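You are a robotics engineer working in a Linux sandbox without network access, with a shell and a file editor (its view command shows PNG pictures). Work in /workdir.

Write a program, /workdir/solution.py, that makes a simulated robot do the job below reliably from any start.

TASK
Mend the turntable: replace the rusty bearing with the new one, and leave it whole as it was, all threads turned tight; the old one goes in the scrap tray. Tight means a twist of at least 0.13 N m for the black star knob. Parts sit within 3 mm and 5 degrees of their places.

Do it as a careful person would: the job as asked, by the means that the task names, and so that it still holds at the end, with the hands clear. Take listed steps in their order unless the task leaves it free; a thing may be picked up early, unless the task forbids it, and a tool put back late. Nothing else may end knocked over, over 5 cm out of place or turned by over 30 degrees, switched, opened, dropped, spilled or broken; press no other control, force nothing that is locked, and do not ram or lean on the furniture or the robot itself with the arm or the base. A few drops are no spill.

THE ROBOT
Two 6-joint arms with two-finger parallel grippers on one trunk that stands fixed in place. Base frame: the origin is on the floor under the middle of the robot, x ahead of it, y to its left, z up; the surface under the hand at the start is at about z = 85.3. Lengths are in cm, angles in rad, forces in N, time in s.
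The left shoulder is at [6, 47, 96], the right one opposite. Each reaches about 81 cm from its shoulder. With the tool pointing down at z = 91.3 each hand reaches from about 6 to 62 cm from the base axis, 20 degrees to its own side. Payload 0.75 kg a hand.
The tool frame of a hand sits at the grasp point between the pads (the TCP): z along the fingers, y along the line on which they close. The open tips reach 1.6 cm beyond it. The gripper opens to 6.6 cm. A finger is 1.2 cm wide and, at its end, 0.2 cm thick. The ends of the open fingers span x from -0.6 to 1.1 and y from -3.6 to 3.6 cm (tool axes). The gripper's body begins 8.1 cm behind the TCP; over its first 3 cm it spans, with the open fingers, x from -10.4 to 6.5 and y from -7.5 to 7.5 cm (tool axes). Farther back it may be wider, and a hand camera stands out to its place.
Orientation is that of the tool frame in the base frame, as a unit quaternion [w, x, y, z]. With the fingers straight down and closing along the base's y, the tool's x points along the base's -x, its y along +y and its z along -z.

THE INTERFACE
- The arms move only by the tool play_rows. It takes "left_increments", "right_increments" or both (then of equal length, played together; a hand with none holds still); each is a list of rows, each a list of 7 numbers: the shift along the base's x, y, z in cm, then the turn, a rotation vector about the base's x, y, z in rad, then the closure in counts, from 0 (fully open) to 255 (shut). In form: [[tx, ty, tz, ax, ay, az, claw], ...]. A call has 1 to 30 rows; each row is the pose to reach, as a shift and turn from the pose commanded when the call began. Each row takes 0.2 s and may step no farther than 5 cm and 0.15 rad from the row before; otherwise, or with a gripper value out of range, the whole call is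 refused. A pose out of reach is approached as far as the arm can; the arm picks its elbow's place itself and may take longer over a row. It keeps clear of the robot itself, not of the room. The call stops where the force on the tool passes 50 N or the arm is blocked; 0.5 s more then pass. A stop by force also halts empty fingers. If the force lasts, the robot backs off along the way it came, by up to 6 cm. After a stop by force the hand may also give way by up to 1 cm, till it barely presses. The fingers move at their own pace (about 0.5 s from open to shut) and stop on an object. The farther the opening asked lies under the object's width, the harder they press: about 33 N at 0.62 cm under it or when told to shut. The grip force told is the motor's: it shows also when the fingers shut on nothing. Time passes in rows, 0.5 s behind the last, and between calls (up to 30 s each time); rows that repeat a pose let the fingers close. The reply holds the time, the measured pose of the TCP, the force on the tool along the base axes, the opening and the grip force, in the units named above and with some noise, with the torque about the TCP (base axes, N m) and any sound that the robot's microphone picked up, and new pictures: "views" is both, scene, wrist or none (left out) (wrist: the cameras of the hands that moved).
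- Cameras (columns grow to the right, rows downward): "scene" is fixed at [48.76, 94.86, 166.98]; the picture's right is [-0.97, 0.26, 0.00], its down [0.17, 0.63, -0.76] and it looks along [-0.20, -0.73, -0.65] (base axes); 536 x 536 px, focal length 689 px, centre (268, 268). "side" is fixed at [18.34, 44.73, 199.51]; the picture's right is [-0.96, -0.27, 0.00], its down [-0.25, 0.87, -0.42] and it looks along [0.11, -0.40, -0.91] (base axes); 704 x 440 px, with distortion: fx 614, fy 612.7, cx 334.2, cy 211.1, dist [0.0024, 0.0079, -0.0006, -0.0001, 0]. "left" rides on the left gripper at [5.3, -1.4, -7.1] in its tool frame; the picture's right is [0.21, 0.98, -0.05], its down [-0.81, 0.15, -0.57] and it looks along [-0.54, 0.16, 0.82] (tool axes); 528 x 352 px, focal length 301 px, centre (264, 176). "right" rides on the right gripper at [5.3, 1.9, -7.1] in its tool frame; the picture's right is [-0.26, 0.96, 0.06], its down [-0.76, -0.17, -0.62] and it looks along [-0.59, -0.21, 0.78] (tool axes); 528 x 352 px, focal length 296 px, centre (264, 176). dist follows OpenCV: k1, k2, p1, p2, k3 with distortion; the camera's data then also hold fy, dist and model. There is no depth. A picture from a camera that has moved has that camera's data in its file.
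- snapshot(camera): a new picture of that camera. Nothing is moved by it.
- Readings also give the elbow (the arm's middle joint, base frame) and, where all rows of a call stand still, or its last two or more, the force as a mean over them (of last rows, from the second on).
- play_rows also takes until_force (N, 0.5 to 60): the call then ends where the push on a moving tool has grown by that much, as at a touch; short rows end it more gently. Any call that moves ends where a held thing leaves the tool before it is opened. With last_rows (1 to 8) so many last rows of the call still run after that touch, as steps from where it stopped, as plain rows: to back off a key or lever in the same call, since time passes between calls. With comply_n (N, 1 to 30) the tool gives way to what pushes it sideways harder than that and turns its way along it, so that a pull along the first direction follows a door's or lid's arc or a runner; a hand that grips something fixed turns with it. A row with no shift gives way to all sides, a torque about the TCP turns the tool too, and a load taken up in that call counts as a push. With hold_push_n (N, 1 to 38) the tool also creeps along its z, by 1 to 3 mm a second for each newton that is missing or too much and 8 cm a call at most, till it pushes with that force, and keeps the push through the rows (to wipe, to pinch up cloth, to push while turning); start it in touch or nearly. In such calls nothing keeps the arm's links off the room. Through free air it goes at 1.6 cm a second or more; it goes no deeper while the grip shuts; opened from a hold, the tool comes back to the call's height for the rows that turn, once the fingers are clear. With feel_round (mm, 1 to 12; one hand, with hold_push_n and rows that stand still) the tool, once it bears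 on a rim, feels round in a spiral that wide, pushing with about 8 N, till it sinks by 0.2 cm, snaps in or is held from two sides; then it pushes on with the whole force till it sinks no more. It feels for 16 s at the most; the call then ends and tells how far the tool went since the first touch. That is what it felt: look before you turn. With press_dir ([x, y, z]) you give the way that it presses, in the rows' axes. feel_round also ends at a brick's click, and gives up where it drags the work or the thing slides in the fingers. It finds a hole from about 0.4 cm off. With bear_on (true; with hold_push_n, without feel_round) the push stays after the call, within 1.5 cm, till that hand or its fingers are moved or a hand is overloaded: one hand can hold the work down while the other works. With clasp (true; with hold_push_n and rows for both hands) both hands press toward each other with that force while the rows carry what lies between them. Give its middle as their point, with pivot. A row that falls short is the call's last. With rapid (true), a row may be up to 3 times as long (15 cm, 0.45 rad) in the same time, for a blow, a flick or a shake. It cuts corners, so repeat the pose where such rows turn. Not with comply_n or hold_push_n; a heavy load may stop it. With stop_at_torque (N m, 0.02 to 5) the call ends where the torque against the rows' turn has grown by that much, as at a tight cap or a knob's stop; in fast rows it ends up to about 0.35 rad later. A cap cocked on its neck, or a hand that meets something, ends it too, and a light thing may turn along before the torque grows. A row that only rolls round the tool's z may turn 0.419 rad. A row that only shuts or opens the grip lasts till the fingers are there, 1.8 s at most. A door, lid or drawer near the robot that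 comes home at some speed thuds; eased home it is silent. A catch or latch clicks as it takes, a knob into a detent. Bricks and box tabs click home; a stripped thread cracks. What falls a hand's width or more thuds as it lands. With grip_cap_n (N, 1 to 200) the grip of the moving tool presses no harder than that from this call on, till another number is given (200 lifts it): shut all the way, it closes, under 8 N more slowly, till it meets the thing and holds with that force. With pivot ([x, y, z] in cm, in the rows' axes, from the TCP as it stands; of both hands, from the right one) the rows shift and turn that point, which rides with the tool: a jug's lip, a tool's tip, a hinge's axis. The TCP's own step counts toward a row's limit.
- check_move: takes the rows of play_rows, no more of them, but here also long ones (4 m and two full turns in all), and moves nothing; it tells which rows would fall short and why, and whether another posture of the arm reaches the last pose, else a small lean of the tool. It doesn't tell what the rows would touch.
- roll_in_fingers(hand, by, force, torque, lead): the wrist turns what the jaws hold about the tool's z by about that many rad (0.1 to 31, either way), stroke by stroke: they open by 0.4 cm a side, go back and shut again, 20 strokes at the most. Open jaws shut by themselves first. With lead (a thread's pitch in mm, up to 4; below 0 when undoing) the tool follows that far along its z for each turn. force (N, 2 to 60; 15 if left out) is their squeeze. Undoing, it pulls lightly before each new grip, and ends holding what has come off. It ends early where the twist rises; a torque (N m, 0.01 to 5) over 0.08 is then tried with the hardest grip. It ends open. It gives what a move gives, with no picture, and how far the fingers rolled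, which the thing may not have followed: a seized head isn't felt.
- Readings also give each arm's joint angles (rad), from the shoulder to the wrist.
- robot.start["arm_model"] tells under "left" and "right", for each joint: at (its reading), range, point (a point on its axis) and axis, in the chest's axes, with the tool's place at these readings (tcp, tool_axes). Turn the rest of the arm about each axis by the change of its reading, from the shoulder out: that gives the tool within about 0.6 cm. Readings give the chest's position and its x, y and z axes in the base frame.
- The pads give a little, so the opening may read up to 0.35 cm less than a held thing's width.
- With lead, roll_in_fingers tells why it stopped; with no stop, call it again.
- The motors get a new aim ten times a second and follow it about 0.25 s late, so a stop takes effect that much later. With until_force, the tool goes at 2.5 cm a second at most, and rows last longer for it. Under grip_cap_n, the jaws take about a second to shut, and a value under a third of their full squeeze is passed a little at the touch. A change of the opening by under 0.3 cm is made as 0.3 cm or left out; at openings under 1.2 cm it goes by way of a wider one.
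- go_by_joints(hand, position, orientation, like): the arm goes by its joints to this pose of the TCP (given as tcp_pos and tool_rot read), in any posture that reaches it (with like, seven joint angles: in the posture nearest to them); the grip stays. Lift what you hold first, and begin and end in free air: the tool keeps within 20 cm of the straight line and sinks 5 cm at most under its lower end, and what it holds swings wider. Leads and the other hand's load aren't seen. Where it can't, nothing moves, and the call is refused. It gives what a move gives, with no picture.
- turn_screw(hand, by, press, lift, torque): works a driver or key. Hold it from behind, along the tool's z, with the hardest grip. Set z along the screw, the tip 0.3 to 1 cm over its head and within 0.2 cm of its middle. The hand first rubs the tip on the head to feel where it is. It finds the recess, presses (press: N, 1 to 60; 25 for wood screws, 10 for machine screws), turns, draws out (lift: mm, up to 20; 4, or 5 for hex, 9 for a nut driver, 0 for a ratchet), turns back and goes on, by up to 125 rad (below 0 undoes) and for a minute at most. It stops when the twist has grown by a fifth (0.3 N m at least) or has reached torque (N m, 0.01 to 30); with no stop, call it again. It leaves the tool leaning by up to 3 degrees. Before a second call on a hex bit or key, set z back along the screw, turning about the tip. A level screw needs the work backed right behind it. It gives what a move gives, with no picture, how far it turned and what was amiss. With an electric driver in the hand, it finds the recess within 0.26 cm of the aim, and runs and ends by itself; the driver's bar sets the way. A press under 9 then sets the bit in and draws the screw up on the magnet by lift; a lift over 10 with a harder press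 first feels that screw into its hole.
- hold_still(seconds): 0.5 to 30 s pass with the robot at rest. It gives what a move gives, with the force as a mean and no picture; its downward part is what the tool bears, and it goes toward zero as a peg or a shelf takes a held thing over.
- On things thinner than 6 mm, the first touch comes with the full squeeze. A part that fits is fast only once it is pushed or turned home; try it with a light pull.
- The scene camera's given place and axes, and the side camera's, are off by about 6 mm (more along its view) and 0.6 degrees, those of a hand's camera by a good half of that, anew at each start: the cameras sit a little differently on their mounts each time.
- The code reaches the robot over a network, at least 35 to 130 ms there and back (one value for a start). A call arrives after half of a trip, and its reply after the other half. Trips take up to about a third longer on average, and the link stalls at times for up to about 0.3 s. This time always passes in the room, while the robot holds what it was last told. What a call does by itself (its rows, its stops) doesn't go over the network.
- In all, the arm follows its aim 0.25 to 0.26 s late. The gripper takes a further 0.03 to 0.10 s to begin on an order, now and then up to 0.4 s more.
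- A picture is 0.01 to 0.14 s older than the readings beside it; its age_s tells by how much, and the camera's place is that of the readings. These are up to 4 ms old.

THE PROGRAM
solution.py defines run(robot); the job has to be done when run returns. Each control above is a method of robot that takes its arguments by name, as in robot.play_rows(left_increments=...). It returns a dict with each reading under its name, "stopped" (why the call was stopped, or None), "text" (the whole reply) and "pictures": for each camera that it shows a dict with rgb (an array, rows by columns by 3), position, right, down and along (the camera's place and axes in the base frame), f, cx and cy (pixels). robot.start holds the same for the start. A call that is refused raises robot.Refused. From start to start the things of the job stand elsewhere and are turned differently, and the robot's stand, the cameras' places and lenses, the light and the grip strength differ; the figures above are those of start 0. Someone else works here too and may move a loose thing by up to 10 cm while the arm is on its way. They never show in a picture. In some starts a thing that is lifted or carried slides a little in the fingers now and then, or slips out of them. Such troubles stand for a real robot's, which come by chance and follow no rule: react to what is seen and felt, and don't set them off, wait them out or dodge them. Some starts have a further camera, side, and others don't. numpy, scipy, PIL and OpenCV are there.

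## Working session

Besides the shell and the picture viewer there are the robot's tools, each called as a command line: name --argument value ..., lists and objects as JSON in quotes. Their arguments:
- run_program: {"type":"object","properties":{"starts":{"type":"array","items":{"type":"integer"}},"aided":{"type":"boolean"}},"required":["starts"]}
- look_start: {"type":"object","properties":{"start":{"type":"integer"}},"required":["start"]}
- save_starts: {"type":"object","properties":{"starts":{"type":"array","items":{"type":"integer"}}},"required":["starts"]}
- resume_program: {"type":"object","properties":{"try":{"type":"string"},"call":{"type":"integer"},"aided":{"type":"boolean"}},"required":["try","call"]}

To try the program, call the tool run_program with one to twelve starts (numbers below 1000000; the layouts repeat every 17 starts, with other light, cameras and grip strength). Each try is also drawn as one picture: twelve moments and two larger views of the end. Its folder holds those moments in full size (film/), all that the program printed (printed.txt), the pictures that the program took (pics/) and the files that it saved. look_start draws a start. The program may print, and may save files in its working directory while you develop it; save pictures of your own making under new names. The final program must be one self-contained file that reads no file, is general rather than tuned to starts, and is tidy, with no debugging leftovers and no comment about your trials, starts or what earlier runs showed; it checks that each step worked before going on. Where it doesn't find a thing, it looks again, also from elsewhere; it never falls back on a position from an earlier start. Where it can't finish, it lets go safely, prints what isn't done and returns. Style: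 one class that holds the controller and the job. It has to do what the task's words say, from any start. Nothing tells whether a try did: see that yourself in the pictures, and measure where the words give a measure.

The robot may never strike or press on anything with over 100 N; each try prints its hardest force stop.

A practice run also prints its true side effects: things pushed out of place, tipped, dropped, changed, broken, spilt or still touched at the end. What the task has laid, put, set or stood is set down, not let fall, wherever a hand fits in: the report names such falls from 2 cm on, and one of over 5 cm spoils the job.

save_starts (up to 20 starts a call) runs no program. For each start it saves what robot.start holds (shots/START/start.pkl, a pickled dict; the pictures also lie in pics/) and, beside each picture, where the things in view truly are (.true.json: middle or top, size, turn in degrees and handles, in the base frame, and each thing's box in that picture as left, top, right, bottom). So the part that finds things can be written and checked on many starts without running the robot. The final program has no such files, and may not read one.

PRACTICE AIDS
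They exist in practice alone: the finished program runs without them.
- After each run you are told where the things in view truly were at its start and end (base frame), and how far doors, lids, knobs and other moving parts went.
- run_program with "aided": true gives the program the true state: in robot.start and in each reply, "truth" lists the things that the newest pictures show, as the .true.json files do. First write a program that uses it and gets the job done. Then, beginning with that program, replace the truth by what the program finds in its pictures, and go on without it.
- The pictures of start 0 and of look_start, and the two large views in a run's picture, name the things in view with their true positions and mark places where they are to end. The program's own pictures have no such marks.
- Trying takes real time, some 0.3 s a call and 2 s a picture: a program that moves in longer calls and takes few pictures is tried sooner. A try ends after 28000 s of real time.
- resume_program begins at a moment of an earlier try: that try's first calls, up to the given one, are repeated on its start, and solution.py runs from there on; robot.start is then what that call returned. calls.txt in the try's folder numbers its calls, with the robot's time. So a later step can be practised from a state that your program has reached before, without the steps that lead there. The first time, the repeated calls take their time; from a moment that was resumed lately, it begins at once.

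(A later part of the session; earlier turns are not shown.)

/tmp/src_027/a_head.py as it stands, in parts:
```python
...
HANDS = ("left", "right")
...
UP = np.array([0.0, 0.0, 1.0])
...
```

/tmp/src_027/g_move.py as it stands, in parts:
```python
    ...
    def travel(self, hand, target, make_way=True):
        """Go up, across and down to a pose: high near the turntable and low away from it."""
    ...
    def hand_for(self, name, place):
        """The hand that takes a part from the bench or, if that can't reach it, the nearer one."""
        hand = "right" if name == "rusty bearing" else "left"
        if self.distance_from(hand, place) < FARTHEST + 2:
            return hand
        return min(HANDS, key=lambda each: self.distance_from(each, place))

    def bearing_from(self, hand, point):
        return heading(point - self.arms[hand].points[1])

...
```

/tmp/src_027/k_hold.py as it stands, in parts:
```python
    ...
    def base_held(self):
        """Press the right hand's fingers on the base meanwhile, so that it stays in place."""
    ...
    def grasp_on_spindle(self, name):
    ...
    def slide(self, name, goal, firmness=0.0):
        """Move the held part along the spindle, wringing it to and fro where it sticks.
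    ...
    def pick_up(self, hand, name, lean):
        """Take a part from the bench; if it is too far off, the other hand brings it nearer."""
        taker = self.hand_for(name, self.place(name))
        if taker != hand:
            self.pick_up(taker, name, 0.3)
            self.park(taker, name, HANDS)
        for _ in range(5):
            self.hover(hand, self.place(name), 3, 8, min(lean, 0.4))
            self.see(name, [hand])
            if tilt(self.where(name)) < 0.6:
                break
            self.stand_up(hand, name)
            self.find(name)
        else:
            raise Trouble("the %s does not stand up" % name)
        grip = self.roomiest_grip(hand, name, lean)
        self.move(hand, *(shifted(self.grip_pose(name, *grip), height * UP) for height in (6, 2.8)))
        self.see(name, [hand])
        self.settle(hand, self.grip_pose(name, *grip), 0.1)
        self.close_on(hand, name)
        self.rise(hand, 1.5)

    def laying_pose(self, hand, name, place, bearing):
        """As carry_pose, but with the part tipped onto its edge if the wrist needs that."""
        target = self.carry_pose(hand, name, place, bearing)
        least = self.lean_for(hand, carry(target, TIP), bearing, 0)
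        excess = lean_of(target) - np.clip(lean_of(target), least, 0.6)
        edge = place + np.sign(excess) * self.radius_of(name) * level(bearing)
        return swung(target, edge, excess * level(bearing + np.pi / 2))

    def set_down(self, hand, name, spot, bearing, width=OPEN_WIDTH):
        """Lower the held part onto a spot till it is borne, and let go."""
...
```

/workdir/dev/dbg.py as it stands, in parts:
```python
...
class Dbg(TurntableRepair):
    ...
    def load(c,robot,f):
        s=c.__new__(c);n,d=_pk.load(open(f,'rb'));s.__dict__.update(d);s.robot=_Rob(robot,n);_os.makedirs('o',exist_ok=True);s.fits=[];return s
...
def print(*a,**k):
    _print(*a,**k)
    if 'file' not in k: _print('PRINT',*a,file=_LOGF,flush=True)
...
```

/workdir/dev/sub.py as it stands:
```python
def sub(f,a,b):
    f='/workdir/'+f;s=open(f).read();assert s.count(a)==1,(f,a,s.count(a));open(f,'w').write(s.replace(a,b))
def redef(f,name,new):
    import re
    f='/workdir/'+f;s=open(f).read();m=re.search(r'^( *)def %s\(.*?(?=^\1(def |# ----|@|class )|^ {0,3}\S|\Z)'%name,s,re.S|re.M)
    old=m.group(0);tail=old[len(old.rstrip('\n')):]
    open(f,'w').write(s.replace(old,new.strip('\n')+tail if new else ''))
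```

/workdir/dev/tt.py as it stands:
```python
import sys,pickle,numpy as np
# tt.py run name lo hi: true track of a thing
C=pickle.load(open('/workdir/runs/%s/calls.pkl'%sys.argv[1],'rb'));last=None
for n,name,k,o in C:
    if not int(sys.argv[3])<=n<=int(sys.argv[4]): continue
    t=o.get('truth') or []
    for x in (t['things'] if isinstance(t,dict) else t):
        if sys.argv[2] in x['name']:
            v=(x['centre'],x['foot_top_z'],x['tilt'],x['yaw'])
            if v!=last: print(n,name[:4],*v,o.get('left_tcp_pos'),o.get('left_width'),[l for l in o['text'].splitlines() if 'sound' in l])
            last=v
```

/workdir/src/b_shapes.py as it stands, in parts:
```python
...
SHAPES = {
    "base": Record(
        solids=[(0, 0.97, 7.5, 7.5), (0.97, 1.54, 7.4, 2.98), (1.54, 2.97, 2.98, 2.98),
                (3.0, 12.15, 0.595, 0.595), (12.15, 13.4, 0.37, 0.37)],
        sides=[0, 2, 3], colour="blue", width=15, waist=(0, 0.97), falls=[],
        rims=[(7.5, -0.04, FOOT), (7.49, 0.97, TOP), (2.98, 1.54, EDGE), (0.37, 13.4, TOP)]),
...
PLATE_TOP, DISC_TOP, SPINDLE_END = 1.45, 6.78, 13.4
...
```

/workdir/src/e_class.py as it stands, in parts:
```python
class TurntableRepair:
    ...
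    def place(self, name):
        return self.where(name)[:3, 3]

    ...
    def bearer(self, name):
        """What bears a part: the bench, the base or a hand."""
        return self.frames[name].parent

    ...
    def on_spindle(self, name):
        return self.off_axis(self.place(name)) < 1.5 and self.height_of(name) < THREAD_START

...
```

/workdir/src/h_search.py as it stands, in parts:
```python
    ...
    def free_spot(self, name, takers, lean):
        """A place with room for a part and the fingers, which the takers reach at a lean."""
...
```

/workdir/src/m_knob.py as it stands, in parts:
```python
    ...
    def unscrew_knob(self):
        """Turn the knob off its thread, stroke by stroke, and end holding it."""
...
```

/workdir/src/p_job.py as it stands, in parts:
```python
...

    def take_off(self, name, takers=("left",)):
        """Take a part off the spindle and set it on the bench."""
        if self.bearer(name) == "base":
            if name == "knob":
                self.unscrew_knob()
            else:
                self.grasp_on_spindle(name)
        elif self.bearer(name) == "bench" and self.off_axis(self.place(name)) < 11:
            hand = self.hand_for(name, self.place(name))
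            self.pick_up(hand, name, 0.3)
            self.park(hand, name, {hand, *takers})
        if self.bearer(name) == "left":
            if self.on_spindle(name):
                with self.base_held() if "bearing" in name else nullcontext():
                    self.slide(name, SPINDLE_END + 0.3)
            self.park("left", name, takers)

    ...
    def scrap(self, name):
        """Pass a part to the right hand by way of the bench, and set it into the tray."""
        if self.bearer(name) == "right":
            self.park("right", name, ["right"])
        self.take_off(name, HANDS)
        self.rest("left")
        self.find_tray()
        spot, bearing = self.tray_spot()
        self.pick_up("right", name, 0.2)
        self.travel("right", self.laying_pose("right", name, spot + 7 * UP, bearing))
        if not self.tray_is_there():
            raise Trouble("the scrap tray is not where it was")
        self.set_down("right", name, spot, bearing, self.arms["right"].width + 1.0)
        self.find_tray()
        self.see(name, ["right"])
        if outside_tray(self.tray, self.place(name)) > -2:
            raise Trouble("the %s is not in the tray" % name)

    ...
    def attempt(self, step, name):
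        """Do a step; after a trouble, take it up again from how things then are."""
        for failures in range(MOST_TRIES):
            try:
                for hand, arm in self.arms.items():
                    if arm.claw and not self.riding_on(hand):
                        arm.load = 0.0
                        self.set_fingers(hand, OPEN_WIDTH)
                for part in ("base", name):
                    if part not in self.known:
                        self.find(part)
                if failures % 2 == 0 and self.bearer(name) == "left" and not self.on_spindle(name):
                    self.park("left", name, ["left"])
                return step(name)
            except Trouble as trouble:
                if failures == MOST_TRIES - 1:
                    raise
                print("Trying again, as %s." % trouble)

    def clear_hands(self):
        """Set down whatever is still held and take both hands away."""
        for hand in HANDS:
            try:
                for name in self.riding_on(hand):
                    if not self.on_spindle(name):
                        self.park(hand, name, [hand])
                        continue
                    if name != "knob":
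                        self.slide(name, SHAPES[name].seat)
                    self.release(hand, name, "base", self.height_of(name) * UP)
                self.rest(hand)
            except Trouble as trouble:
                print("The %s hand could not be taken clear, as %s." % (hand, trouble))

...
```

run_program --starts '[56,57,58,59,60,61,62,63]' --aided true

```text
start 56: the program ran to its end; ended at 833 s after 538 calls; force stops 0; side effects: the hand isn't clear of tt bearing; picture: runs/028_start56/film.png
truly, at the start (base frame, cm): turntable base middle [46.6, 7.1, 90.7], turned -89.0 degrees; new bearing middle [43.2, 22.7, 84.8], turned 153.0 degrees; aluminium turntable disc middle [46.6, 7.1, 91.3], turned -89.0 degrees; centring cone middle [46.6, 7.1, 93.7], turned -89.0 degrees; brass collar middle [46.6, 7.1, 95.5], turned -89.0 degrees; black star knob middle [46.6, 7.1, 97.6], turned -89.0 degrees; scrap top [40.7, -14.2, 84.4], turned -98.0 degrees; scrap tray middle [40.7, -14.2, 85.4], turned -98.0 degrees
truly, at the end (base frame, cm): turntable base middle [46.3, 7.3, 90.7], turned -83.0 degrees; new bearing middle [46.3, 7.3, 87.8], turned 120.0 degrees; copper earth ring middle [59.5, 30.4, 84.7], turned -64.0 degrees; aluminium turntable disc middle [56.5, 41.9, 85.3], turned -49.0 degrees; centring cone middle [49.2, 32.6, 85.1], turned -12.0 degrees; brass collar middle [47.8, 20.8, 84.7], turned -87.0 degrees; black star knob middle [52.7, 24.1, 85.4], turned -26.0 degrees; rusty bearing middle [40.9, -14.1, 85.2], turned -140.0 degrees; scrap top [40.7, -14.1, 84.4], turned -98.0 degrees; scrap tray middle [40.7, -14.1, 85.4], turned -98.0 degrees; pen cap middle [73.2, 17.3, 88.4], turned 89.0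 degrees; first bench drawer middle [46.3, 31.9, 70.1], slid to 0.0 (shut 0.0, open 36.0); second bench drawer middle [47.2, -17.5, 70.1], slid to 0.0 (shut 0.0, open 36.0); fineliner pen middle [78.5, 17.7, 88.2], turned 89.0 degrees; part-used welding rod middle [78.7, 28.3, 84.2], turned -166.0 degrees; pine drawing board middle [85.0, 3.0, 85.7], turned -89.0 degrees
truly, parts that move: first bench drawer slides from 0 (shut) to 360 (open) mm: 0 at the start, 0 to 0 on the way, 0 at the end; second bench drawer slides from 0 (shut) to 360 (open) mm: 0 at the start, 0 to 0 on the way, 0 at the end; blue leg of the angle gauge turns from 0 (shut) to 180 (open) degrees: 0 at the start, 0 to 0 on the way, 0 at the end
DROP 158 collar d 6.8 [ 2.  13.2  0.7] 0 age 0
Trying again, as the collar was dropped.
DROP 212 cone d 9.3 [1.7 9.8 1.1] 0 age 0
Trying again, as the cone was dropped.
Trying again, as the copper ring has slipped out of the fingers.
DROP 390 rusty bearing d 7.4 [-7.2 -4.   1.6] 20 age 0
Trying again, as the rusty bearing was dropped.
Trying again, as the new bearing has slipped out of the fingers.

start 57: the program ran to its end; ended at 969 s after 578 calls; force stops 0; side effects: none; picture: runs/028_start57/film.png
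truly, at the start (base frame, cm): turntable base middle [40.5, 10.3, 91.4], turned -91.0 degrees; new bearing middle [33.8, 36.9, 85.5], turned 160.0 degrees; aluminium turntable disc middle [40.5, 10.3, 92.0], turned -91.0 degrees; centring cone middle [40.5, 10.3, 94.4], turned -91.0 degrees; brass collar middle [40.5, 10.3, 96.2], turned -91.0 degrees; black star knob middle [40.5, 10.3, 98.5], turned 79.0 degrees; scrap top [36.6, -15.1, 85.1], turned -63.0 degrees; scrap tray middle [36.6, -15.1, 86.0], turned -63.0 degrees; pen cap middle [67.6, 19.4, 89.0], turned 87.0 degrees; second bench drawer middle [35.5, -14.2, 70.7], slid to 4.62 (shut 0.0, open 36.0)
truly, at the end (base frame, cm): turntable base middle [40.8, 10.2, 91.4], turned -91.0 degrees; new bearing middle [33.8, 36.9, 85.5], turned 160.0 degrees; copper earth ring middle [40.7, 10.2, 90.0], turned -91.0 degrees; aluminium turntable disc middle [49.1, 27.6, 86.0], turned 26.0 degrees; centring cone middle [56.0, 23.6, 85.8], turned -77.0 degrees; brass collar middle [47.5, 33.8, 85.4], turned 166.0 degrees; black star knob middle [38.7, 32.2, 86.2], turned 123.0 degrees; rusty bearing middle [40.8, 10.2, 88.5], turned -91.0 degrees; scrap top [36.6, -15.1, 85.1], turned -63.0 degrees; scrap tray middle [36.6, -15.1, 86.0], turned -63.0 degrees; blue leg of the angle gauge middle [63.1, -41.0, 85.9], turned to 0.0 degrees (shut 0.0, open 180.0); angle gauge middle [62.9, -41.2, 85.7], turned -59.0 degrees; steel rule middle [63.0, -26.4, 84.7], turned -168.0 degrees; rusty pry bar middle [69.0, 51.1, 89.1], turned -71.0 degrees; first bench drawer middle [37.4, 35.2, 70.7], slid to 3.85 (shut 0.0, open 36.0); pen cap middle [67.6, 19.4, 89.0], turned 87.0 degrees
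truly, parts that move: second bench drawer slides from 0 (shut) to 360 (open) mm: 46.2 at the start, 46.2 to 46.2 on the way, 46.2 at the end; first bench drawer slides from 0 (shut) to 360 (open) mm: 38.5 at the start, 38.5 to 38.5 on the way, 38.5 at the end; blue leg of the angle gauge turns from 0 (shut) to 180 (open) degrees: 0 at the start, 0 to 0 on the way, 0 at the end; third bench drawer slides from 0 (shut) to 360 (open) mm: 0 at the start, 0 to 0 on the way, 0 at the end
DROP 119 knob d 7.4 [-2.1 22.   1.5] 58 age 0
Trying again, as the knob was dropped.
DROP 179 collar d 7.4 [ 6.1 17.   0.7] 180 age 0
Trying again, as the collar was dropped.
DROP 243 disc d 2.5 [ 8.3 17.4  1.3] 180 age 0
Trying again, as the disc was dropped.
Trying again, as the disc is nowhere to be seen.
Trying again, as the disc is nowhere to be seen.
Trying again, as the disc is nowhere to be seen.
Trying again, as the disc is nowhere to be seen.
Trying again, as the disc is nowhere to be seen.
Stopped, as the disc is nowhere to be seen. Not done: take off the disc; take off the copper ring; put the rusty bearing in the scrap tray; put on the new bearing; put on the copper ring; put on the disc; put on the cone; put on the collar; screw the knob tight.

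start 58: the program ran to its end; ended at 831 s after 503 calls; force stops 0; side effects: the hand isn't clear of tt bearing; picture: runs/028_start58/film.png
truly, at the start (base frame, cm): turntable base middle [45.4, 13.5, 91.7], turned -95.0 degrees; new bearing middle [42.1, 36.7, 85.8], turned 1.0 degrees; aluminium turntable disc middle [45.4, 13.5, 92.3], turned -95.0 degrees; centring cone middle [45.4, 13.5, 94.7], turned -95.0 degrees; brass collar middle [45.4, 13.5, 96.5], turned -95.0 degrees; black star knob middle [45.4, 13.5, 98.8], turned 147.0 degrees; scrap top [40.0, -7.4, 85.4], turned -90.0 degrees; scrap tray middle [40.0, -7.4, 86.3], turned -90.0 degrees; second bench drawer middle [38.3, -10.6, 71.1], slid to 5.07 (shut 0.0, open 36.0)
truly, at the end (base frame, cm): turntable base middle [46.3, 13.1, 91.7], turned -103.0 degrees; new bearing middle [46.3, 13.2, 88.8], turned 6.0 degrees; copper earth ring middle [58.7, 44.8, 85.7], turned -57.0 degrees; aluminium turntable disc middle [48.0, 50.3, 86.3], turned -46.0 degrees; centring cone middle [59.6, 35.9, 86.1], turned -36.0 degrees; brass collar middle [51.0, 38.9, 85.7], turned -64.0 degrees; black star knob middle [52.8, 30.0, 86.4], turned 101.0 degrees; rusty bearing middle [40.3, -7.4, 86.2], turned -161.0 degrees; scrap top [40.0, -7.7, 85.4], turned -90.0 degrees; scrap tray middle [40.0, -7.7, 86.3], turned -90.0 degrees; pen cap middle [73.3, 20.7, 89.3], turned 83.0 degrees; second bench drawer middle [38.3, -10.6, 71.1], slid to 5.07 (shut 0.0, open 36.0); fineliner pen middle [78.3, 20.5, 89.1], turned 83.0 degrees; part-used welding rod middle [79.7, 31.0, 85.2], turned -172.0 degrees; pine drawing board middle [83.2, 5.2, 86.6], turned -95.0 degrees; aluminium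 clipboard middle [83.7, 5.1, 89.0], turned -95.0 degrees
truly, parts that move: second bench drawer slides from 0 (shut) to 360 (open) mm: 50.7 at the start, 50.7 to 50.7 on the way, 50.7 at the end; blue leg of the angle gauge turns from 0 (shut) to 180 (open) degrees: 0 at the start, 0 to 0 on the way, 0 at the end; first bench drawer slides from 0 (shut) to 360 (open) mm: 0 at the start, 0 to 0 on the way, 0 at the end
DROP 158 knob d 4.9 [1.5 4.8 8.2] 0 age 0
Trying again, as the knob was dropped.
DROP 223 cone d 3.6 [2.6 4.5 7.9] 0 age 0
Trying again, as the cone was dropped.
DROP 399 new bearing d 10.8 [-2.1 10.6  0.8] 0 age 0
Trying again, as the new bearing was dropped.
Trying again, as the new bearing has slipped out of the fingers.

start 59: the program ran to its end; ended at 787 s after 482 calls; force stops 0; side effects: the hand isn't clear of tt bearing; tt cone was dropped, not set down; picture: runs/028_start59/film.png
truly, at the start (base frame, cm): turntable base middle [47.3, 8.8, 90.9], turned -88.0 degrees; new bearing middle [41.3, 25.9, 85.1], turned -45.0 degrees; aluminium turntable disc middle [47.3, 8.8, 91.4], turned -88.0 degrees; centring cone middle [47.3, 8.8, 93.8], turned -88.0 degrees; brass collar middle [47.3, 8.8, 95.6], turned -88.0 degrees; black star knob middle [47.3, 8.8, 97.7], turned -88.0 degrees; scrap top [41.3, -10.0, 84.7], turned -88.0 degrees; scrap tray middle [41.3, -10.0, 85.7], turned -88.0 degrees
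truly, at the end (base frame, cm): turntable base middle [47.0, 9.0, 90.9], turned -84.0 degrees; new bearing middle [47.0, 9.0, 88.1], turned -58.0 degrees; copper earth ring middle [48.8, 41.7, 85.0], turned -52.0 degrees; aluminium turntable disc middle [58.1, 35.9, 85.6], turned -56.0 degrees; centring cone middle [52.0, 19.2, 85.4], turned -85.0 degrees; brass collar middle [46.8, 33.0, 85.0], turned -62.0 degrees; black star knob middle [51.9, 26.2, 85.6], turned -25.0 degrees; rusty bearing middle [41.8, -9.8, 85.5], turned -121.0 degrees; scrap top [41.3, -10.0, 84.7], turned -88.0 degrees; scrap tray middle [41.3, -10.0, 85.7], turned -88.0 degrees; pen cap middle [73.9, 19.5, 88.6], turned 90.0 degrees; fineliner pen middle [79.0, 20.0, 88.4], turned 90.0 degrees; part-used welding rod middle [79.0, 30.6, 84.5], turned -165.0 degrees; pine drawing board middle [85.9, 5.5, 85.9], turned -88.0 degrees; short pencil middle [80.0, 29.1, 84.6], turned -167.0 degrees; aluminium clipboard middle [86.3, 5.5, 88.3], turned -88.0 degrees
truly, parts that move: first bench drawer slides from 0 (shut) to 360 (open) mm: 0 at the start, 0 to 0 on the way, 0 at the end; second bench drawer slides from 0 (shut) to 360 (open) mm: 0 at the start, 0 to 0 on the way, 0 at the end; blue leg of the angle gauge turns from 0 (shut) to 180 (open) degrees: 0 at the start, 0 to 0 on the way, 0 at the end
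DROP 165 collar d 8.7 [-1.  10.4  0.7] 0 age 0
Trying again, as the collar was dropped.
DROP 232 cone d 9.3 [ 5.  10.2  1.1] 0 age 0
Trying again, as the cone was dropped.
DROP 362 rusty bearing d 5.5 [-6.9 -4.1  1.6] 20 age 0
Trying again, as the rusty bearing was dropped.

start 60: the program ran to its end; ended at 862 s after 513 calls; force stops 0; side effects: tt cone was dropped, not set down; tt collar was dropped, not set down; tt earth was dropped, not set down; the hand isn't clear of tt bearing; picture: runs/028_start60/film.png
truly, at the start (base frame, cm): turntable base middle [43.7, 6.0, 91.8], turned -94.0 degrees; new bearing middle [42.9, 19.2, 85.6], turned -100.0 degrees; aluminium turntable disc middle [43.7, 6.0, 92.4], turned -94.0 degrees; centring cone middle [43.7, 6.0, 95.0], turned -94.0 degrees; brass collar middle [43.7, 6.0, 96.9], turned -94.0 degrees; black star knob middle [43.7, 6.0, 99.3], turned -64.0 degrees; scrap top [36.9, -19.8, 85.1], turned -91.0 degrees; scrap tray middle [36.9, -19.8, 86.1], turned -91.0 degrees
truly, at the end (base frame, cm): turntable base middle [43.9, 6.2, 91.8], turned -96.0 degrees; new bearing middle [43.9, 6.2, 88.7], turned -122.0 degrees; copper earth ring middle [47.3, 42.6, 85.5], turned 9.0 degrees; aluminium turntable disc middle [55.4, 33.8, 86.1], turned -64.0 degrees; centring cone middle [44.4, 28.3, 85.9], turned -41.0 degrees; brass collar middle [45.6, 5.1, 90.3], turned -140.0 degrees; black star knob middle [51.7, 22.1, 86.2], turned -29.0 degrees; rusty bearing middle [37.2, -19.5, 86.0], turned -167.0 degrees; scrap top [36.9, -19.8, 85.1], turned -91.0 degrees; scrap tray middle [36.9, -19.8, 86.1], turned -91.0 degrees; pen cap middle [71.5, 14.7, 88.6], turned 89.0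 degrees; second bench drawer middle [42.2, -18.5, 70.8], slid to 0.0 (shut 0.0, open 36.0); first bench drawer middle [45.6, 30.8, 70.8], slid to 0.0 (shut 0.0, open 36.0); fineliner pen middle [76.4, 14.5, 88.6], turned 89.0 degrees; part-used welding rod middle [77.6, 24.3, 84.9], turned -171.0 degrees; pine drawing board middle [81.6, -1.4, 86.3], turned -94.0 degrees
truly, parts that move: first bench drawer slides from 0 (shut) to 360 (open) mm: 0 at the start, 0 to 0 on the way, 0 at the end; second bench drawer slides from 0 (shut) to 360 (open) mm: 0 at the start, 0 to 0 on the way, 0 at the end; blue leg of the angle gauge turns from 0 (shut) to 180 (open) degrees: 0 at the start, 0 to 0 on the way, 0 at the end; third bench drawer slides from 0 (shut) to 360 (open) mm: 0 at the start, 0 to 0 on the way, 0 at the end; electrode holder lever turns from 0 (shut) to 17 (open) degrees: -0 at the start, -0 to -0 on the way, -0 at the end
DROP 164 collar d 11.6 [ 0.6 11.5  2.5] 0 age 0
Trying again, as the collar was dropped.
DROP 220 cone d 6.4 [1.5 9.  1.9] 21 age 0
Trying again, as the cone was dropped.
DROP 322 copper ring d 8.0 [3.8 9.  1.4] 17 age 0
Trying again, as the copper ring was dropped.

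start 61: the program ran to its end; ended at 883 s after 534 calls; force stops 0; side effects: the hand isn't clear of tt bearing; tt earth was dropped, not set down; picture: runs/028_start61/film.png
truly, at the start (base frame, cm): turntable base middle [39.1, 16.4, 91.9], turned -89.0 degrees; new bearing middle [33.5, 32.7, 85.9], turned -111.0 degrees; aluminium turntable disc middle [39.1, 16.4, 92.5], turned -89.0 degrees; centring cone middle [39.1, 16.4, 94.9], turned -89.0 degrees; brass collar middle [39.1, 16.4, 96.8], turned -89.0 degrees; black star knob middle [39.1, 16.4, 99.1], turned -27.0 degrees; scrap top [44.5, -9.4, 85.5], turned -101.0 degrees; tacked tee joint middle [43.6, -66.6, 89.7], turned -81.0 degrees; steel welding plate middle [44.8, -74.5, 86.3], turned -89.0 degrees; scrap tray middle [44.5, -9.4, 86.5], turned -101.0 degrees; pen cap middle [66.0, 27.9, 89.1], turned 94.0 degrees
truly, at the end (base frame, cm): turntable base middle [39.6, 16.4, 91.9], turned -85.0 degrees; new bearing middle [39.5, 16.5, 89.0], turned -117.0 degrees; copper earth ring middle [40.9, 30.1, 85.8], turned -154.0 degrees; aluminium turntable disc middle [43.0, 63.0, 86.5], turned -22.0 degrees; centring cone middle [43.2, 34.2, 86.3], turned -65.0 degrees; brass collar middle [57.1, 29.6, 85.8], turned -66.0 degrees; black star knob middle [51.2, 35.7, 86.7], turned 126.0 degrees; rusty bearing middle [45.0, -9.3, 86.3], turned -173.0 degrees; scrap top [44.6, -9.3, 85.5], turned -101.0 degrees; scrap tray middle [44.6, -9.3, 86.5], turned -101.0 degrees; pen cap middle [66.0, 27.9, 89.1], turned 94.0 degrees; second bench drawer middle [36.6, -8.2, 71.2], slid to 3.14 (shut 0.0, open 36.0); first bench drawer middle [38.8, 41.2, 71.2], slid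 to 0.0 (shut 0.0, open 36.0); fineliner pen middle [70.9, 28.1, 89.2], turned 94.0 degrees; part-used welding rod middle [71.2, 37.6, 85.3], turned -166.0 degrees; pine drawing board middle [77.5, 12.4, 86.8], turned -89.0 degrees
truly, parts that move: first bench drawer slides from 0 (shut) to 360 (open) mm: 0 at the start, 0 to 0 on the way, 0 at the end; second bench drawer slides from 0 (shut) to 360 (open) mm: 31.4 at the start, 31.4 to 31.4 on the way, 31.4 at the end; blue leg of the angle gauge turns from 0 (shut) to 180 (open) degrees: 0 at the start, 0 to 0 on the way, 0 at the end
DROP 138 knob d 6.8 [12.4 19.1  1.6] 58 age 0
Trying again, as the knob was dropped.
Trying again, as the knob is not where it was.
DROP 213 collar d 6.1 [8.  5.  1.4] 90 age 0
Trying again, as the collar was dropped.
DROP 341 copper ring d 3.5 [ 1.9 13.7  0.7] 0 age 0
Trying again, as the copper ring was dropped.

start 62: the program ran to its end; ended at 815 s after 500 calls; force stops 0; side effects: the hand isn't clear of tt bearing; picture: runs/028_start62/film.png
truly, at the start (base frame, cm): turntable base middle [45.7, 7.5, 91.4], turned -85.0 degrees; new bearing middle [37.4, 28.5, 85.3], turned -91.0 degrees; aluminium turntable disc middle [45.7, 7.5, 92.0], turned -85.0 degrees; centring cone middle [45.7, 7.5, 94.5], turned -85.0 degrees; brass collar middle [45.7, 7.5, 96.3], turned -85.0 degrees; black star knob middle [45.7, 7.5, 98.6], turned 87.0 degrees; scrap top [51.5, -20.7, 84.9], turned -95.0 degrees; scrap tray middle [51.5, -20.7, 85.9], turned -95.0 degrees; second bench drawer middle [41.9, -17.6, 70.6], slid to 6.33 (shut 0.0, open 36.0)
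truly, at the end (base frame, cm): turntable base middle [45.1, 8.3, 91.4], turned -83.0 degrees; new bearing middle [45.1, 8.3, 88.4], turned -103.0 degrees; copper earth ring middle [60.2, 19.9, 85.2], turned -86.0 degrees; aluminium turntable disc middle [48.4, 44.8, 85.9], turned -43.0 degrees; centring cone middle [58.3, 31.2, 85.7], turned -56.0 degrees; brass collar middle [49.4, 33.1, 85.2], turned -96.0 degrees; black star knob middle [52.7, 23.9, 85.9], turned 33.0 degrees; rusty bearing middle [51.8, -20.4, 85.7], turned -156.0 degrees; scrap top [51.5, -20.7, 84.9], turned -95.0 degrees; scrap tray middle [51.5, -20.7, 85.9], turned -95.0 degrees; pen cap middle [71.9, 19.7, 88.9], turned 92.0 degrees; second bench drawer middle [41.9, -17.6, 70.6], slid to 6.33 (shut 0.0, open 36.0); first bench drawer middle [43.6, 32.2, 70.6], slid to 0.0 (shut 0.0, open 36.0); fineliner pen middle [76.7, 20.6, 88.7], turned 92.0 degrees; part-used welding rod middle [76.1, 31.0, 84.7], turned -162.0 degrees; pine drawing board middle [84.4, 6.3, 86.2], turned -85.0 degrees
truly, parts that move: second bench drawer slides from 0 (shut) to 360 (open) mm: 63.3 at the start, 63.3 to 63.3 on the way, 63.3 at the end; first bench drawer slides from 0 (shut) to 360 (open) mm: 0 at the start, 0 to 0 on the way, 0 at the end; blue leg of the angle gauge turns from 0 (shut) to 180 (open) degrees: 0 at the start, 0 to 0 on the way, 0 at the end
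DROP 154 knob d 10.4 [ 1.8 10.2  1.4] 0 age 0
Trying again, as the knob was dropped.
DROP 231 collar d 2.5 [ 4.3 25.2  0.7] 0 age 0
Trying again, as the collar was dropped.
DROP 321 copper ring d 7.2 [15.1 12.   0.7] 0 age 0
Trying again, as the copper ring was dropped.

start 63: the program ran to its end; ended at 817 s after 490 calls; force stops 0; side effects: pencil was pushed out of place; the hand isn't clear of tt bearing; picture: runs/028_start63/film.png
truly, at the start (base frame, cm): turntable base middle [43.2, 13.2, 91.9], turned -89.0 degrees; new bearing middle [35.5, 30.5, 86.2], turned 126.0 degrees; aluminium turntable disc middle [43.2, 13.2, 92.5], turned -89.0 degrees; centring cone middle [43.2, 13.2, 94.8], turned -89.0 degrees; brass collar middle [43.2, 13.2, 96.5], turned -89.0 degrees; black star knob middle [43.2, 13.2, 98.6], turned -89.0 degrees; scrap top [37.1, -13.9, 85.8], turned -91.0 degrees; scrap tray middle [37.1, -13.9, 86.7], turned -91.0 degrees; second bench drawer middle [44.0, -11.4, 71.5], slid to 0.0 (shut 0.0, open 36.0)
truly, at the end (base frame, cm): turntable base middle [44.1, 12.7, 91.9], turned -84.0 degrees; new bearing middle [44.0, 12.8, 89.1], turned 153.0 degrees; copper earth ring middle [57.1, 38.1, 86.1], turned -53.0 degrees; aluminium turntable disc middle [51.1, 48.7, 86.7], turned -42.0 degrees; centring cone middle [61.2, 30.6, 86.5], turned 158.0 degrees; brass collar middle [47.6, 37.6, 86.1], turned -37.0 degrees; black star knob middle [74.9, 31.8, 86.9], turned -164.0 degrees; rusty bearing middle [37.5, -13.6, 86.6], turned -166.0 degrees; scrap top [37.2, -13.8, 85.8], turned -91.0 degrees; scrap tray middle [37.2, -13.8, 86.7], turned -91.0 degrees; pen cap middle [70.0, 23.6, 89.7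], turned 88.0 degrees; second bench drawer middle [44.0, -11.4, 71.5], slid to 0.0 (shut 0.0, open 36.0); first bench drawer middle [42.7, 38.0, 71.5], slid to 0.0 (shut 0.0, open 36.0); fineliner pen middle [75.0, 24.2, 89.5], turned 88.0 degrees; pine drawing board middle [81.6, 9.4, 87.0], turned -89.0 degrees; aluminium clipboard middle [82.1, 9.4, 89.4], turned -89.0 degrees
truly, parts that move: second bench drawer slides from 0 (shut) to 360 (open) mm: 0 at the start, 0 to 0 on the way, 0 at the end; first bench drawer slides from 0 (shut) to 360 (open) mm: 0 at the start, 0 to 0 on the way, 0 at the end; blue leg of the angle gauge turns from 0 (shut) to 180 (open) degrees: 0 at the start, 0 to 0 on the way, 0 at the end
DROP 176 collar d 3.9 [0.7 4.  7.2] 0 age 0
Trying again, as the collar was dropped.
DROP 220 cone d 7.7 [17.5 18.1  1.1] 0 age 0
Trying again, as the cone was dropped.
DROP 378 new bearing d 9.2 [-3.4  7.6  1.5] 18 age 0
Trying again, as the new bearing was dropped.
Trying again, as the new bearing has turned in the fingers.
Trying again, as the new bearing has slipped out of the fingers.
Trying again, as the new bearing has slipped out of the fingers.
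```

```bash
cd /workdir; python3 dev/tt.py 028_start63 'black star knob' 160 500 | cut -c1-130 | tail -3; for r in 56 58 63; do echo "# $r"; grep -B4 -A1 'PRINT.*\(slipped\|turned in\)' runs/028_start$r/dbg.txt | cut -c1-140; done
```

```text
160 play [50.4, 29.3, 86.7] [85.4, 88.0] 0 -142.0 [50.49, 29.11, 91.68] 6.59 []
205 play [53.7, 24.0, 86.7] [85.4, 88.0] 0 -140.0 [43.31, 12.55, 98.95] 6.59 []
216 play [74.9, 31.8, 86.9] [84.8, 89.0] 59 -164.0 [47.94, 19.24, 103.81] 5.05 []
# 56
T309 copper z 5.75 L 3.0 1 [ 0.08 -0.   -0.09] [-1.  0.] 89.8 0 [46.   7.3 84. ] -85.0
T310 copper z 7.56 L 3.4 1 [ 0.13 -0.    0.  ] [-7. -1.] 91.6 0 [46.   7.3 84. ] -85.0
T311 copper z 9.51 L 3.4 1 [0.15 0.07 0.15] [-6. -3.] 93.5 0 [46.1  7.2 84. ] -85.0
  !! 312 play_rows stopped in row 4 (left hand): the held thing left the tool; the commanded pose is now the measured one ['stopped in row 4
PRINT Trying again, as the copper ring has slipped out of the fingers.
 fit 87 @316 right base+rusty  0.854 [46.12  7.12 87.18] d [ 0.04 -0.07 -0.  ] tilt 0.0 T [46.   7.3 87. ] 0 age 0
--
== CK 448 put_on new bearing t 695.6
 fit 120 @451 left new be 0.874 [43.2  22.63 84.13] d [-0.01 -0.04  0.  ] tilt 0.0 T [43.2 22.7 84. ] 0 age 0
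 fit 121 @453 left new be 0.728 [43.18 22.64 84.14] d [-0.02  0.01  0.  ] tilt 0.0 T [43.2 22.7 84. ] 0 age 0
  !! 459 play_rows stopped in row 6 (left hand): the held thing left the tool; the commanded pose is now the measured one ['heard: thud', 's
PRINT Trying again, as the new bearing has slipped out of the fingers.
OFF461 left [-0.22 -0.08 -0.71] [ 0.8   0.27  1.37 -0.05  1.21 -0.01]
# 58
 at @418 left new bearing 0.632 0.818 [44.09 23.72 85.23] tilt 0 (array([44.1, 23.7, 85.8]), 0)
 fit 118 @420 left new be 0.848 [44.1  23.73 85.23] d [ 0.01  0.01 -0.  ] tilt 0.2 T [44.1 23.7 85. ] 0 age 0
 fit 119 @422 left new be 0.871 [44.11 23.71 85.2 ] d [ 0.01 -0.02 -0.03] tilt 0.1 T [44.1 23.7 85. ] 0 age 0
  !! 426 play_rows stopped in row 4 (left hand): the held thing left the tool; the commanded pose is now the measured one ['stopped in row 4
PRINT Trying again, as the new bearing has slipped out of the fingers.
 fit 120 @430 right base 0.951 [46.17 13.15 85.21] d [ 0.01  0.   -0.01] tilt 0.0 T [46.2 13.1 85. ] 0 age 0
# 63
 fit 123 @412 left base 1.0 [43.82 12.62 85.49] d [ 0.04 -0.01 -0.  ] tilt 0.0 T [44.  12.6 85.4] 0 age 0
 fit 124 @412 right base 0.963 [43.79 12.65 85.49] d [-0.03  0.03 -0.  ] tilt 0.0 T [44.  12.6 85.4] 0 age 0
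 fit 125 @412 left new be 0.837 [43.76 12.62 98.72] d [ 0.   -0.   -0.01] tilt 0.4 T [43.9 12.6 98.7] 1 age 0
 fit 126 @412 right new be 0.811 [43.77 12.62 98.72] d [ 0.  0. -0.] tilt 0.4 T [43.9 12.6 98.7] 1 age 0
PRINT Trying again, as the new bearing has turned in the fingers.
 spot new bearing [45.75 60.75 85.49]
--
T417 new be z -0.07 L 1.2 1 [ 0.01 -0.    0.01] [-11.  -6.] 85.4 0 [44.  12.6 85.4] -83.0
 fit 128 @421 left new be 0.832 [45.95 60.84 85.49] d [-0.04 -0.03 -0.  ] tilt 0.0 T [46.1 60.8 85.4] 0 age 0
 fit 129 @423 left new be 0.752 [45.92 60.83 85.48] d [-0.03 -0.02 -0.  ] tilt 0.0 T [46.1 60.8 85.4] 0 age 0
  !! 427 play_rows stopped in row 4 (left hand): the held thing left the tool; the commanded pose is now the measured one ['stopped in row 4
PRINT Trying again, as the new bearing has slipped out of the fingers.
 at @432 left new bearing 0.648 0.785 [46.13 60.41 85.48] tilt 0 (array([46.3, 60.5, 86.2]), 0)
 fit 130 @434 left new be 0.844 [46.13 60.44 85.48] d [-0.    0.03 -0.  ] tilt 0.0 T [46.3 60.5 85.4] 0 age 0
 fit 131 @436 left new be 0.689 [46.13 60.44 85.48] d [ 0. -0.  0.] tilt 0.0 T [46.3 60.5 85.4] 0 age 0
  !! 439 play_rows stopped in row 3 (left hand): the held thing left the tool; the commanded pose is now the measured one ['stopped in row 3
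PRINT Trying again, as the new bearing has slipped out of the fingers.
 at @444 left new bearing 0.501 0.843 [46.07 60.39 85.48] tilt 0 (array([46.2, 60.5, 86.2]), 0)
```

```bash
cd /workdir && cat > dev/slips.py <<'E'
import sys,glob,pickle,numpy as np
from scipy.spatial.transform import Rotation as R
np.set_printoptions(precision=1,suppress=True,linewidth=200)
for d in sorted(sum([glob.glob('/workdir/runs/%s*'%a) for a in sys.argv[1:]],[])):
    try: C=pickle.load(open(d+'/calls.pkl','rb'));P=[l for l in open(d+'/printed.txt') if 'slipped' in l]
    except Exception: continue
    C=[c for c in C if c[1]=='play_rows'];j=0
    for i,(n,name,k,o) in enumerate(C):
        if 'left the tool' in (o.get('stopped') or ''):
            h='left' if 'left_increments' in k else 'right';g=i
            while g and not (h+'_increments' in C[g][2] and C[g][2][h+'_increments'][-1][6]<255): g-=1
            g+=1
            while h+'_increments' not in C[g][2]: g+=1
            G=C[g][3];B=C[i-1][3]
            print(d[14:],n,P[j].split('as the ')[1][:10] if j<len(P) else '?','since grip %.1f..%.1f'%(B['clock']-G['clock'],o['clock']-G['clock']),'w',G[h+'_width'],B[h+'_width'],'F',G[h+'_grasp_force'],'dz0 %.1f'%(B[h+'_tcp_pos'][2]-G[h+'_tcp_pos'][2]),np.subtract(o[h+'_tcp_pos'],G[h+'_tcp_pos']),'thud' in o['text']);j+=1
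E
python3 dev/slips.py 019 02
```

```text
019_start24 325 rusty bear since grip 137.5..141.0 w 5.14 5.0 F 32.3 dz0 8.1 [-0.6 -1.5  9.6] False
022_start24 393 copper rin since grip 1.2..2.4 w 4.33 4.37 F 32.7 dz0 1.7 [0.2 0.  2.3] False
022_start30 388 disc has s since grip 1.2..3.1 w 4.22 4.22 F 33.2 dz0 1.5 [-0.5 -4.2  6. ] False
023_start25 301 new bearin since grip 3.5..5.8 w 4.87 4.87 F 33.6 dz0 1.5 [ 1.  -2.6 12.2] False
023_start30 293 rusty bear since grip 1.1..3.7 w 5.4 5.4 F 32.7 dz0 0.8 [ 4.4 -3.4  7.1] False
023_start30 421 disc has s since grip 0.0..2.0 w 4.22 4.22 F 33.0 dz0 0.0 [0.5 0.  2.1] False
024_start34 271 rusty bear since grip 0.0..2.0 w 5.34 5.34 F 32.8 dz0 0.0 [0.1 0.  1.7] False
024_start43 292 new bearin since grip 3.6..5.8 w 5.44 5.44 F 32.6 dz0 1.3 [-0.1 -0.7 12.5] False
024_start43 403 disc has s since grip 1.2..3.3 w 4.07 4.07 F 33.0 dz0 1.2 [-0.6 -6.8  6.4] False
027_start47 165 collar has since grip 3.7..5.7 w 2.64 2.64 F 33.3 dz0 3.1 [-0.1  4.9  6.7] False
027_start49 261 rusty bear since grip 61.6..64.3 w 4.74 4.74 F 32.8 dz0 5.2 [ 0.6 -0.4  7.4] False
027_start54 453 collar has since grip 1.1..3.4 w 2.49 2.49 F 29.7 dz0 1.4 [ 0.4 -8.3 10.6] False
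028_start56 312 copper rin since grip 4.9..6.8 w 4.22 4.22 F 32.0 dz0 4.9 [0.2 0.  7. ] False
028_start56 459 new bearin since grip 3.6..5.9 w 5.09 5.09 F 31.8 dz0 1.2 [ 0.8 -2.3 14.8] True
028_start58 426 new bearin since grip 1.2..2.9 w 4.99 4.99 F 32.9 dz0 1.2 [-0.  -0.2  9.6] False
028_start63 427 new bearin since grip 1.2..3.0 w 4.81 4.81 F 32.9 dz0 1.3 [ 0.  -3.6  5.9] False
028_start63 439 new bearin since grip 0.0..1.8 w 4.81 4.81 F 33.0 dz0 0.0 [ 0.1 -0.1  1.5] False
```

```bash
cd /workdir && for d in runs/02[3478]*; do ls $d/pics | grep -q side || echo -n "$d "; done; echo; python3 - <<'E'
import sys;sys.path.insert(0,'dev')
from sub import *
redef('src/p_job.py','take_off','''
    def take_off(self, name, takers=("left",)):
        """Take a part off the spindle, or up from where it has fallen, and set it on the bench."""
        if self.bearer(name) == "bench":
            self.pick_up(self.hand_for(name, self.place(name)), name, 0.3)
        elif self.bearer(name) == "base" and name == "knob":
            self.unscrew_knob()
        elif self.bearer(name) == "base":
            self.grasp_on_spindle(name)
        if self.on_spindle(name):
            with self.base_held() if "bearing" in name else nullcontext():
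                self.slide(name, SPINDLE_END + 0.3)
        self.park(name, takers)
''')
redef('src/k_hold.py','park','''
    def park(self, name, takers=()):
        """Set a held part on a free spot of the bench from which the takers can fetch it."""
        hand = self.bearer(name)
        spot = self.free_spot(name, {hand, *takers}, SHAPES[name].lean)
        bearing = self.bearing_from(hand, spot)
        self.travel(hand, self.laying_pose(hand, name, spot + 4 * UP, bearing))
        self.set_down(hand, name, spot, bearing)
''')
sub('src/k_hold.py','self.park(taker, name, HANDS)','self.park(name, HANDS)')
sub('src/p_job.py','''            self.park("right", name, ["right"])
        self.take_off(name, HANDS)
''','''            self.park(name)
        elif self.bearer(name) != "bench":
            self.take_off(name, HANDS)
''')
sub('src/p_job.py','self.park("left", name, ["left"])','self.park(name)')
sub('src/p_job.py','self.park(hand, name, [hand])','self.park(name)')
E
grep -n "park(" src/*.py; awk 'length>100{print FILENAME": "FNR": "length}' src/*.py
```

```text
src/k_hold.py:169:            self.park(name, HANDS)
src/k_hold.py:213:    def park(self, name, takers=()):
src/p_job.py:39:        self.park(name, takers)
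src/p_job.py:50:            self.park(name)
src/p_job.py:110:                    self.park(name)
src/p_job.py:123:                        self.park(name)
src/c_geom.py: 301: 101
src/g_move.py: 28: 101
src/g_move.py: 148: 106
src/h_search.py: 20: 102
src/h_search.py: 40: 104
src/h_search.py: 72: 105
src/i_watch.py: 5: 101
src/i_watch.py: 89: 101
src/m_knob.py: 39: 102
src/m_knob.py: 82: 102
src/m_knob.py: 94: 101
src/p_job.py: 10: 103
src/p_job.py: 73: 106
```

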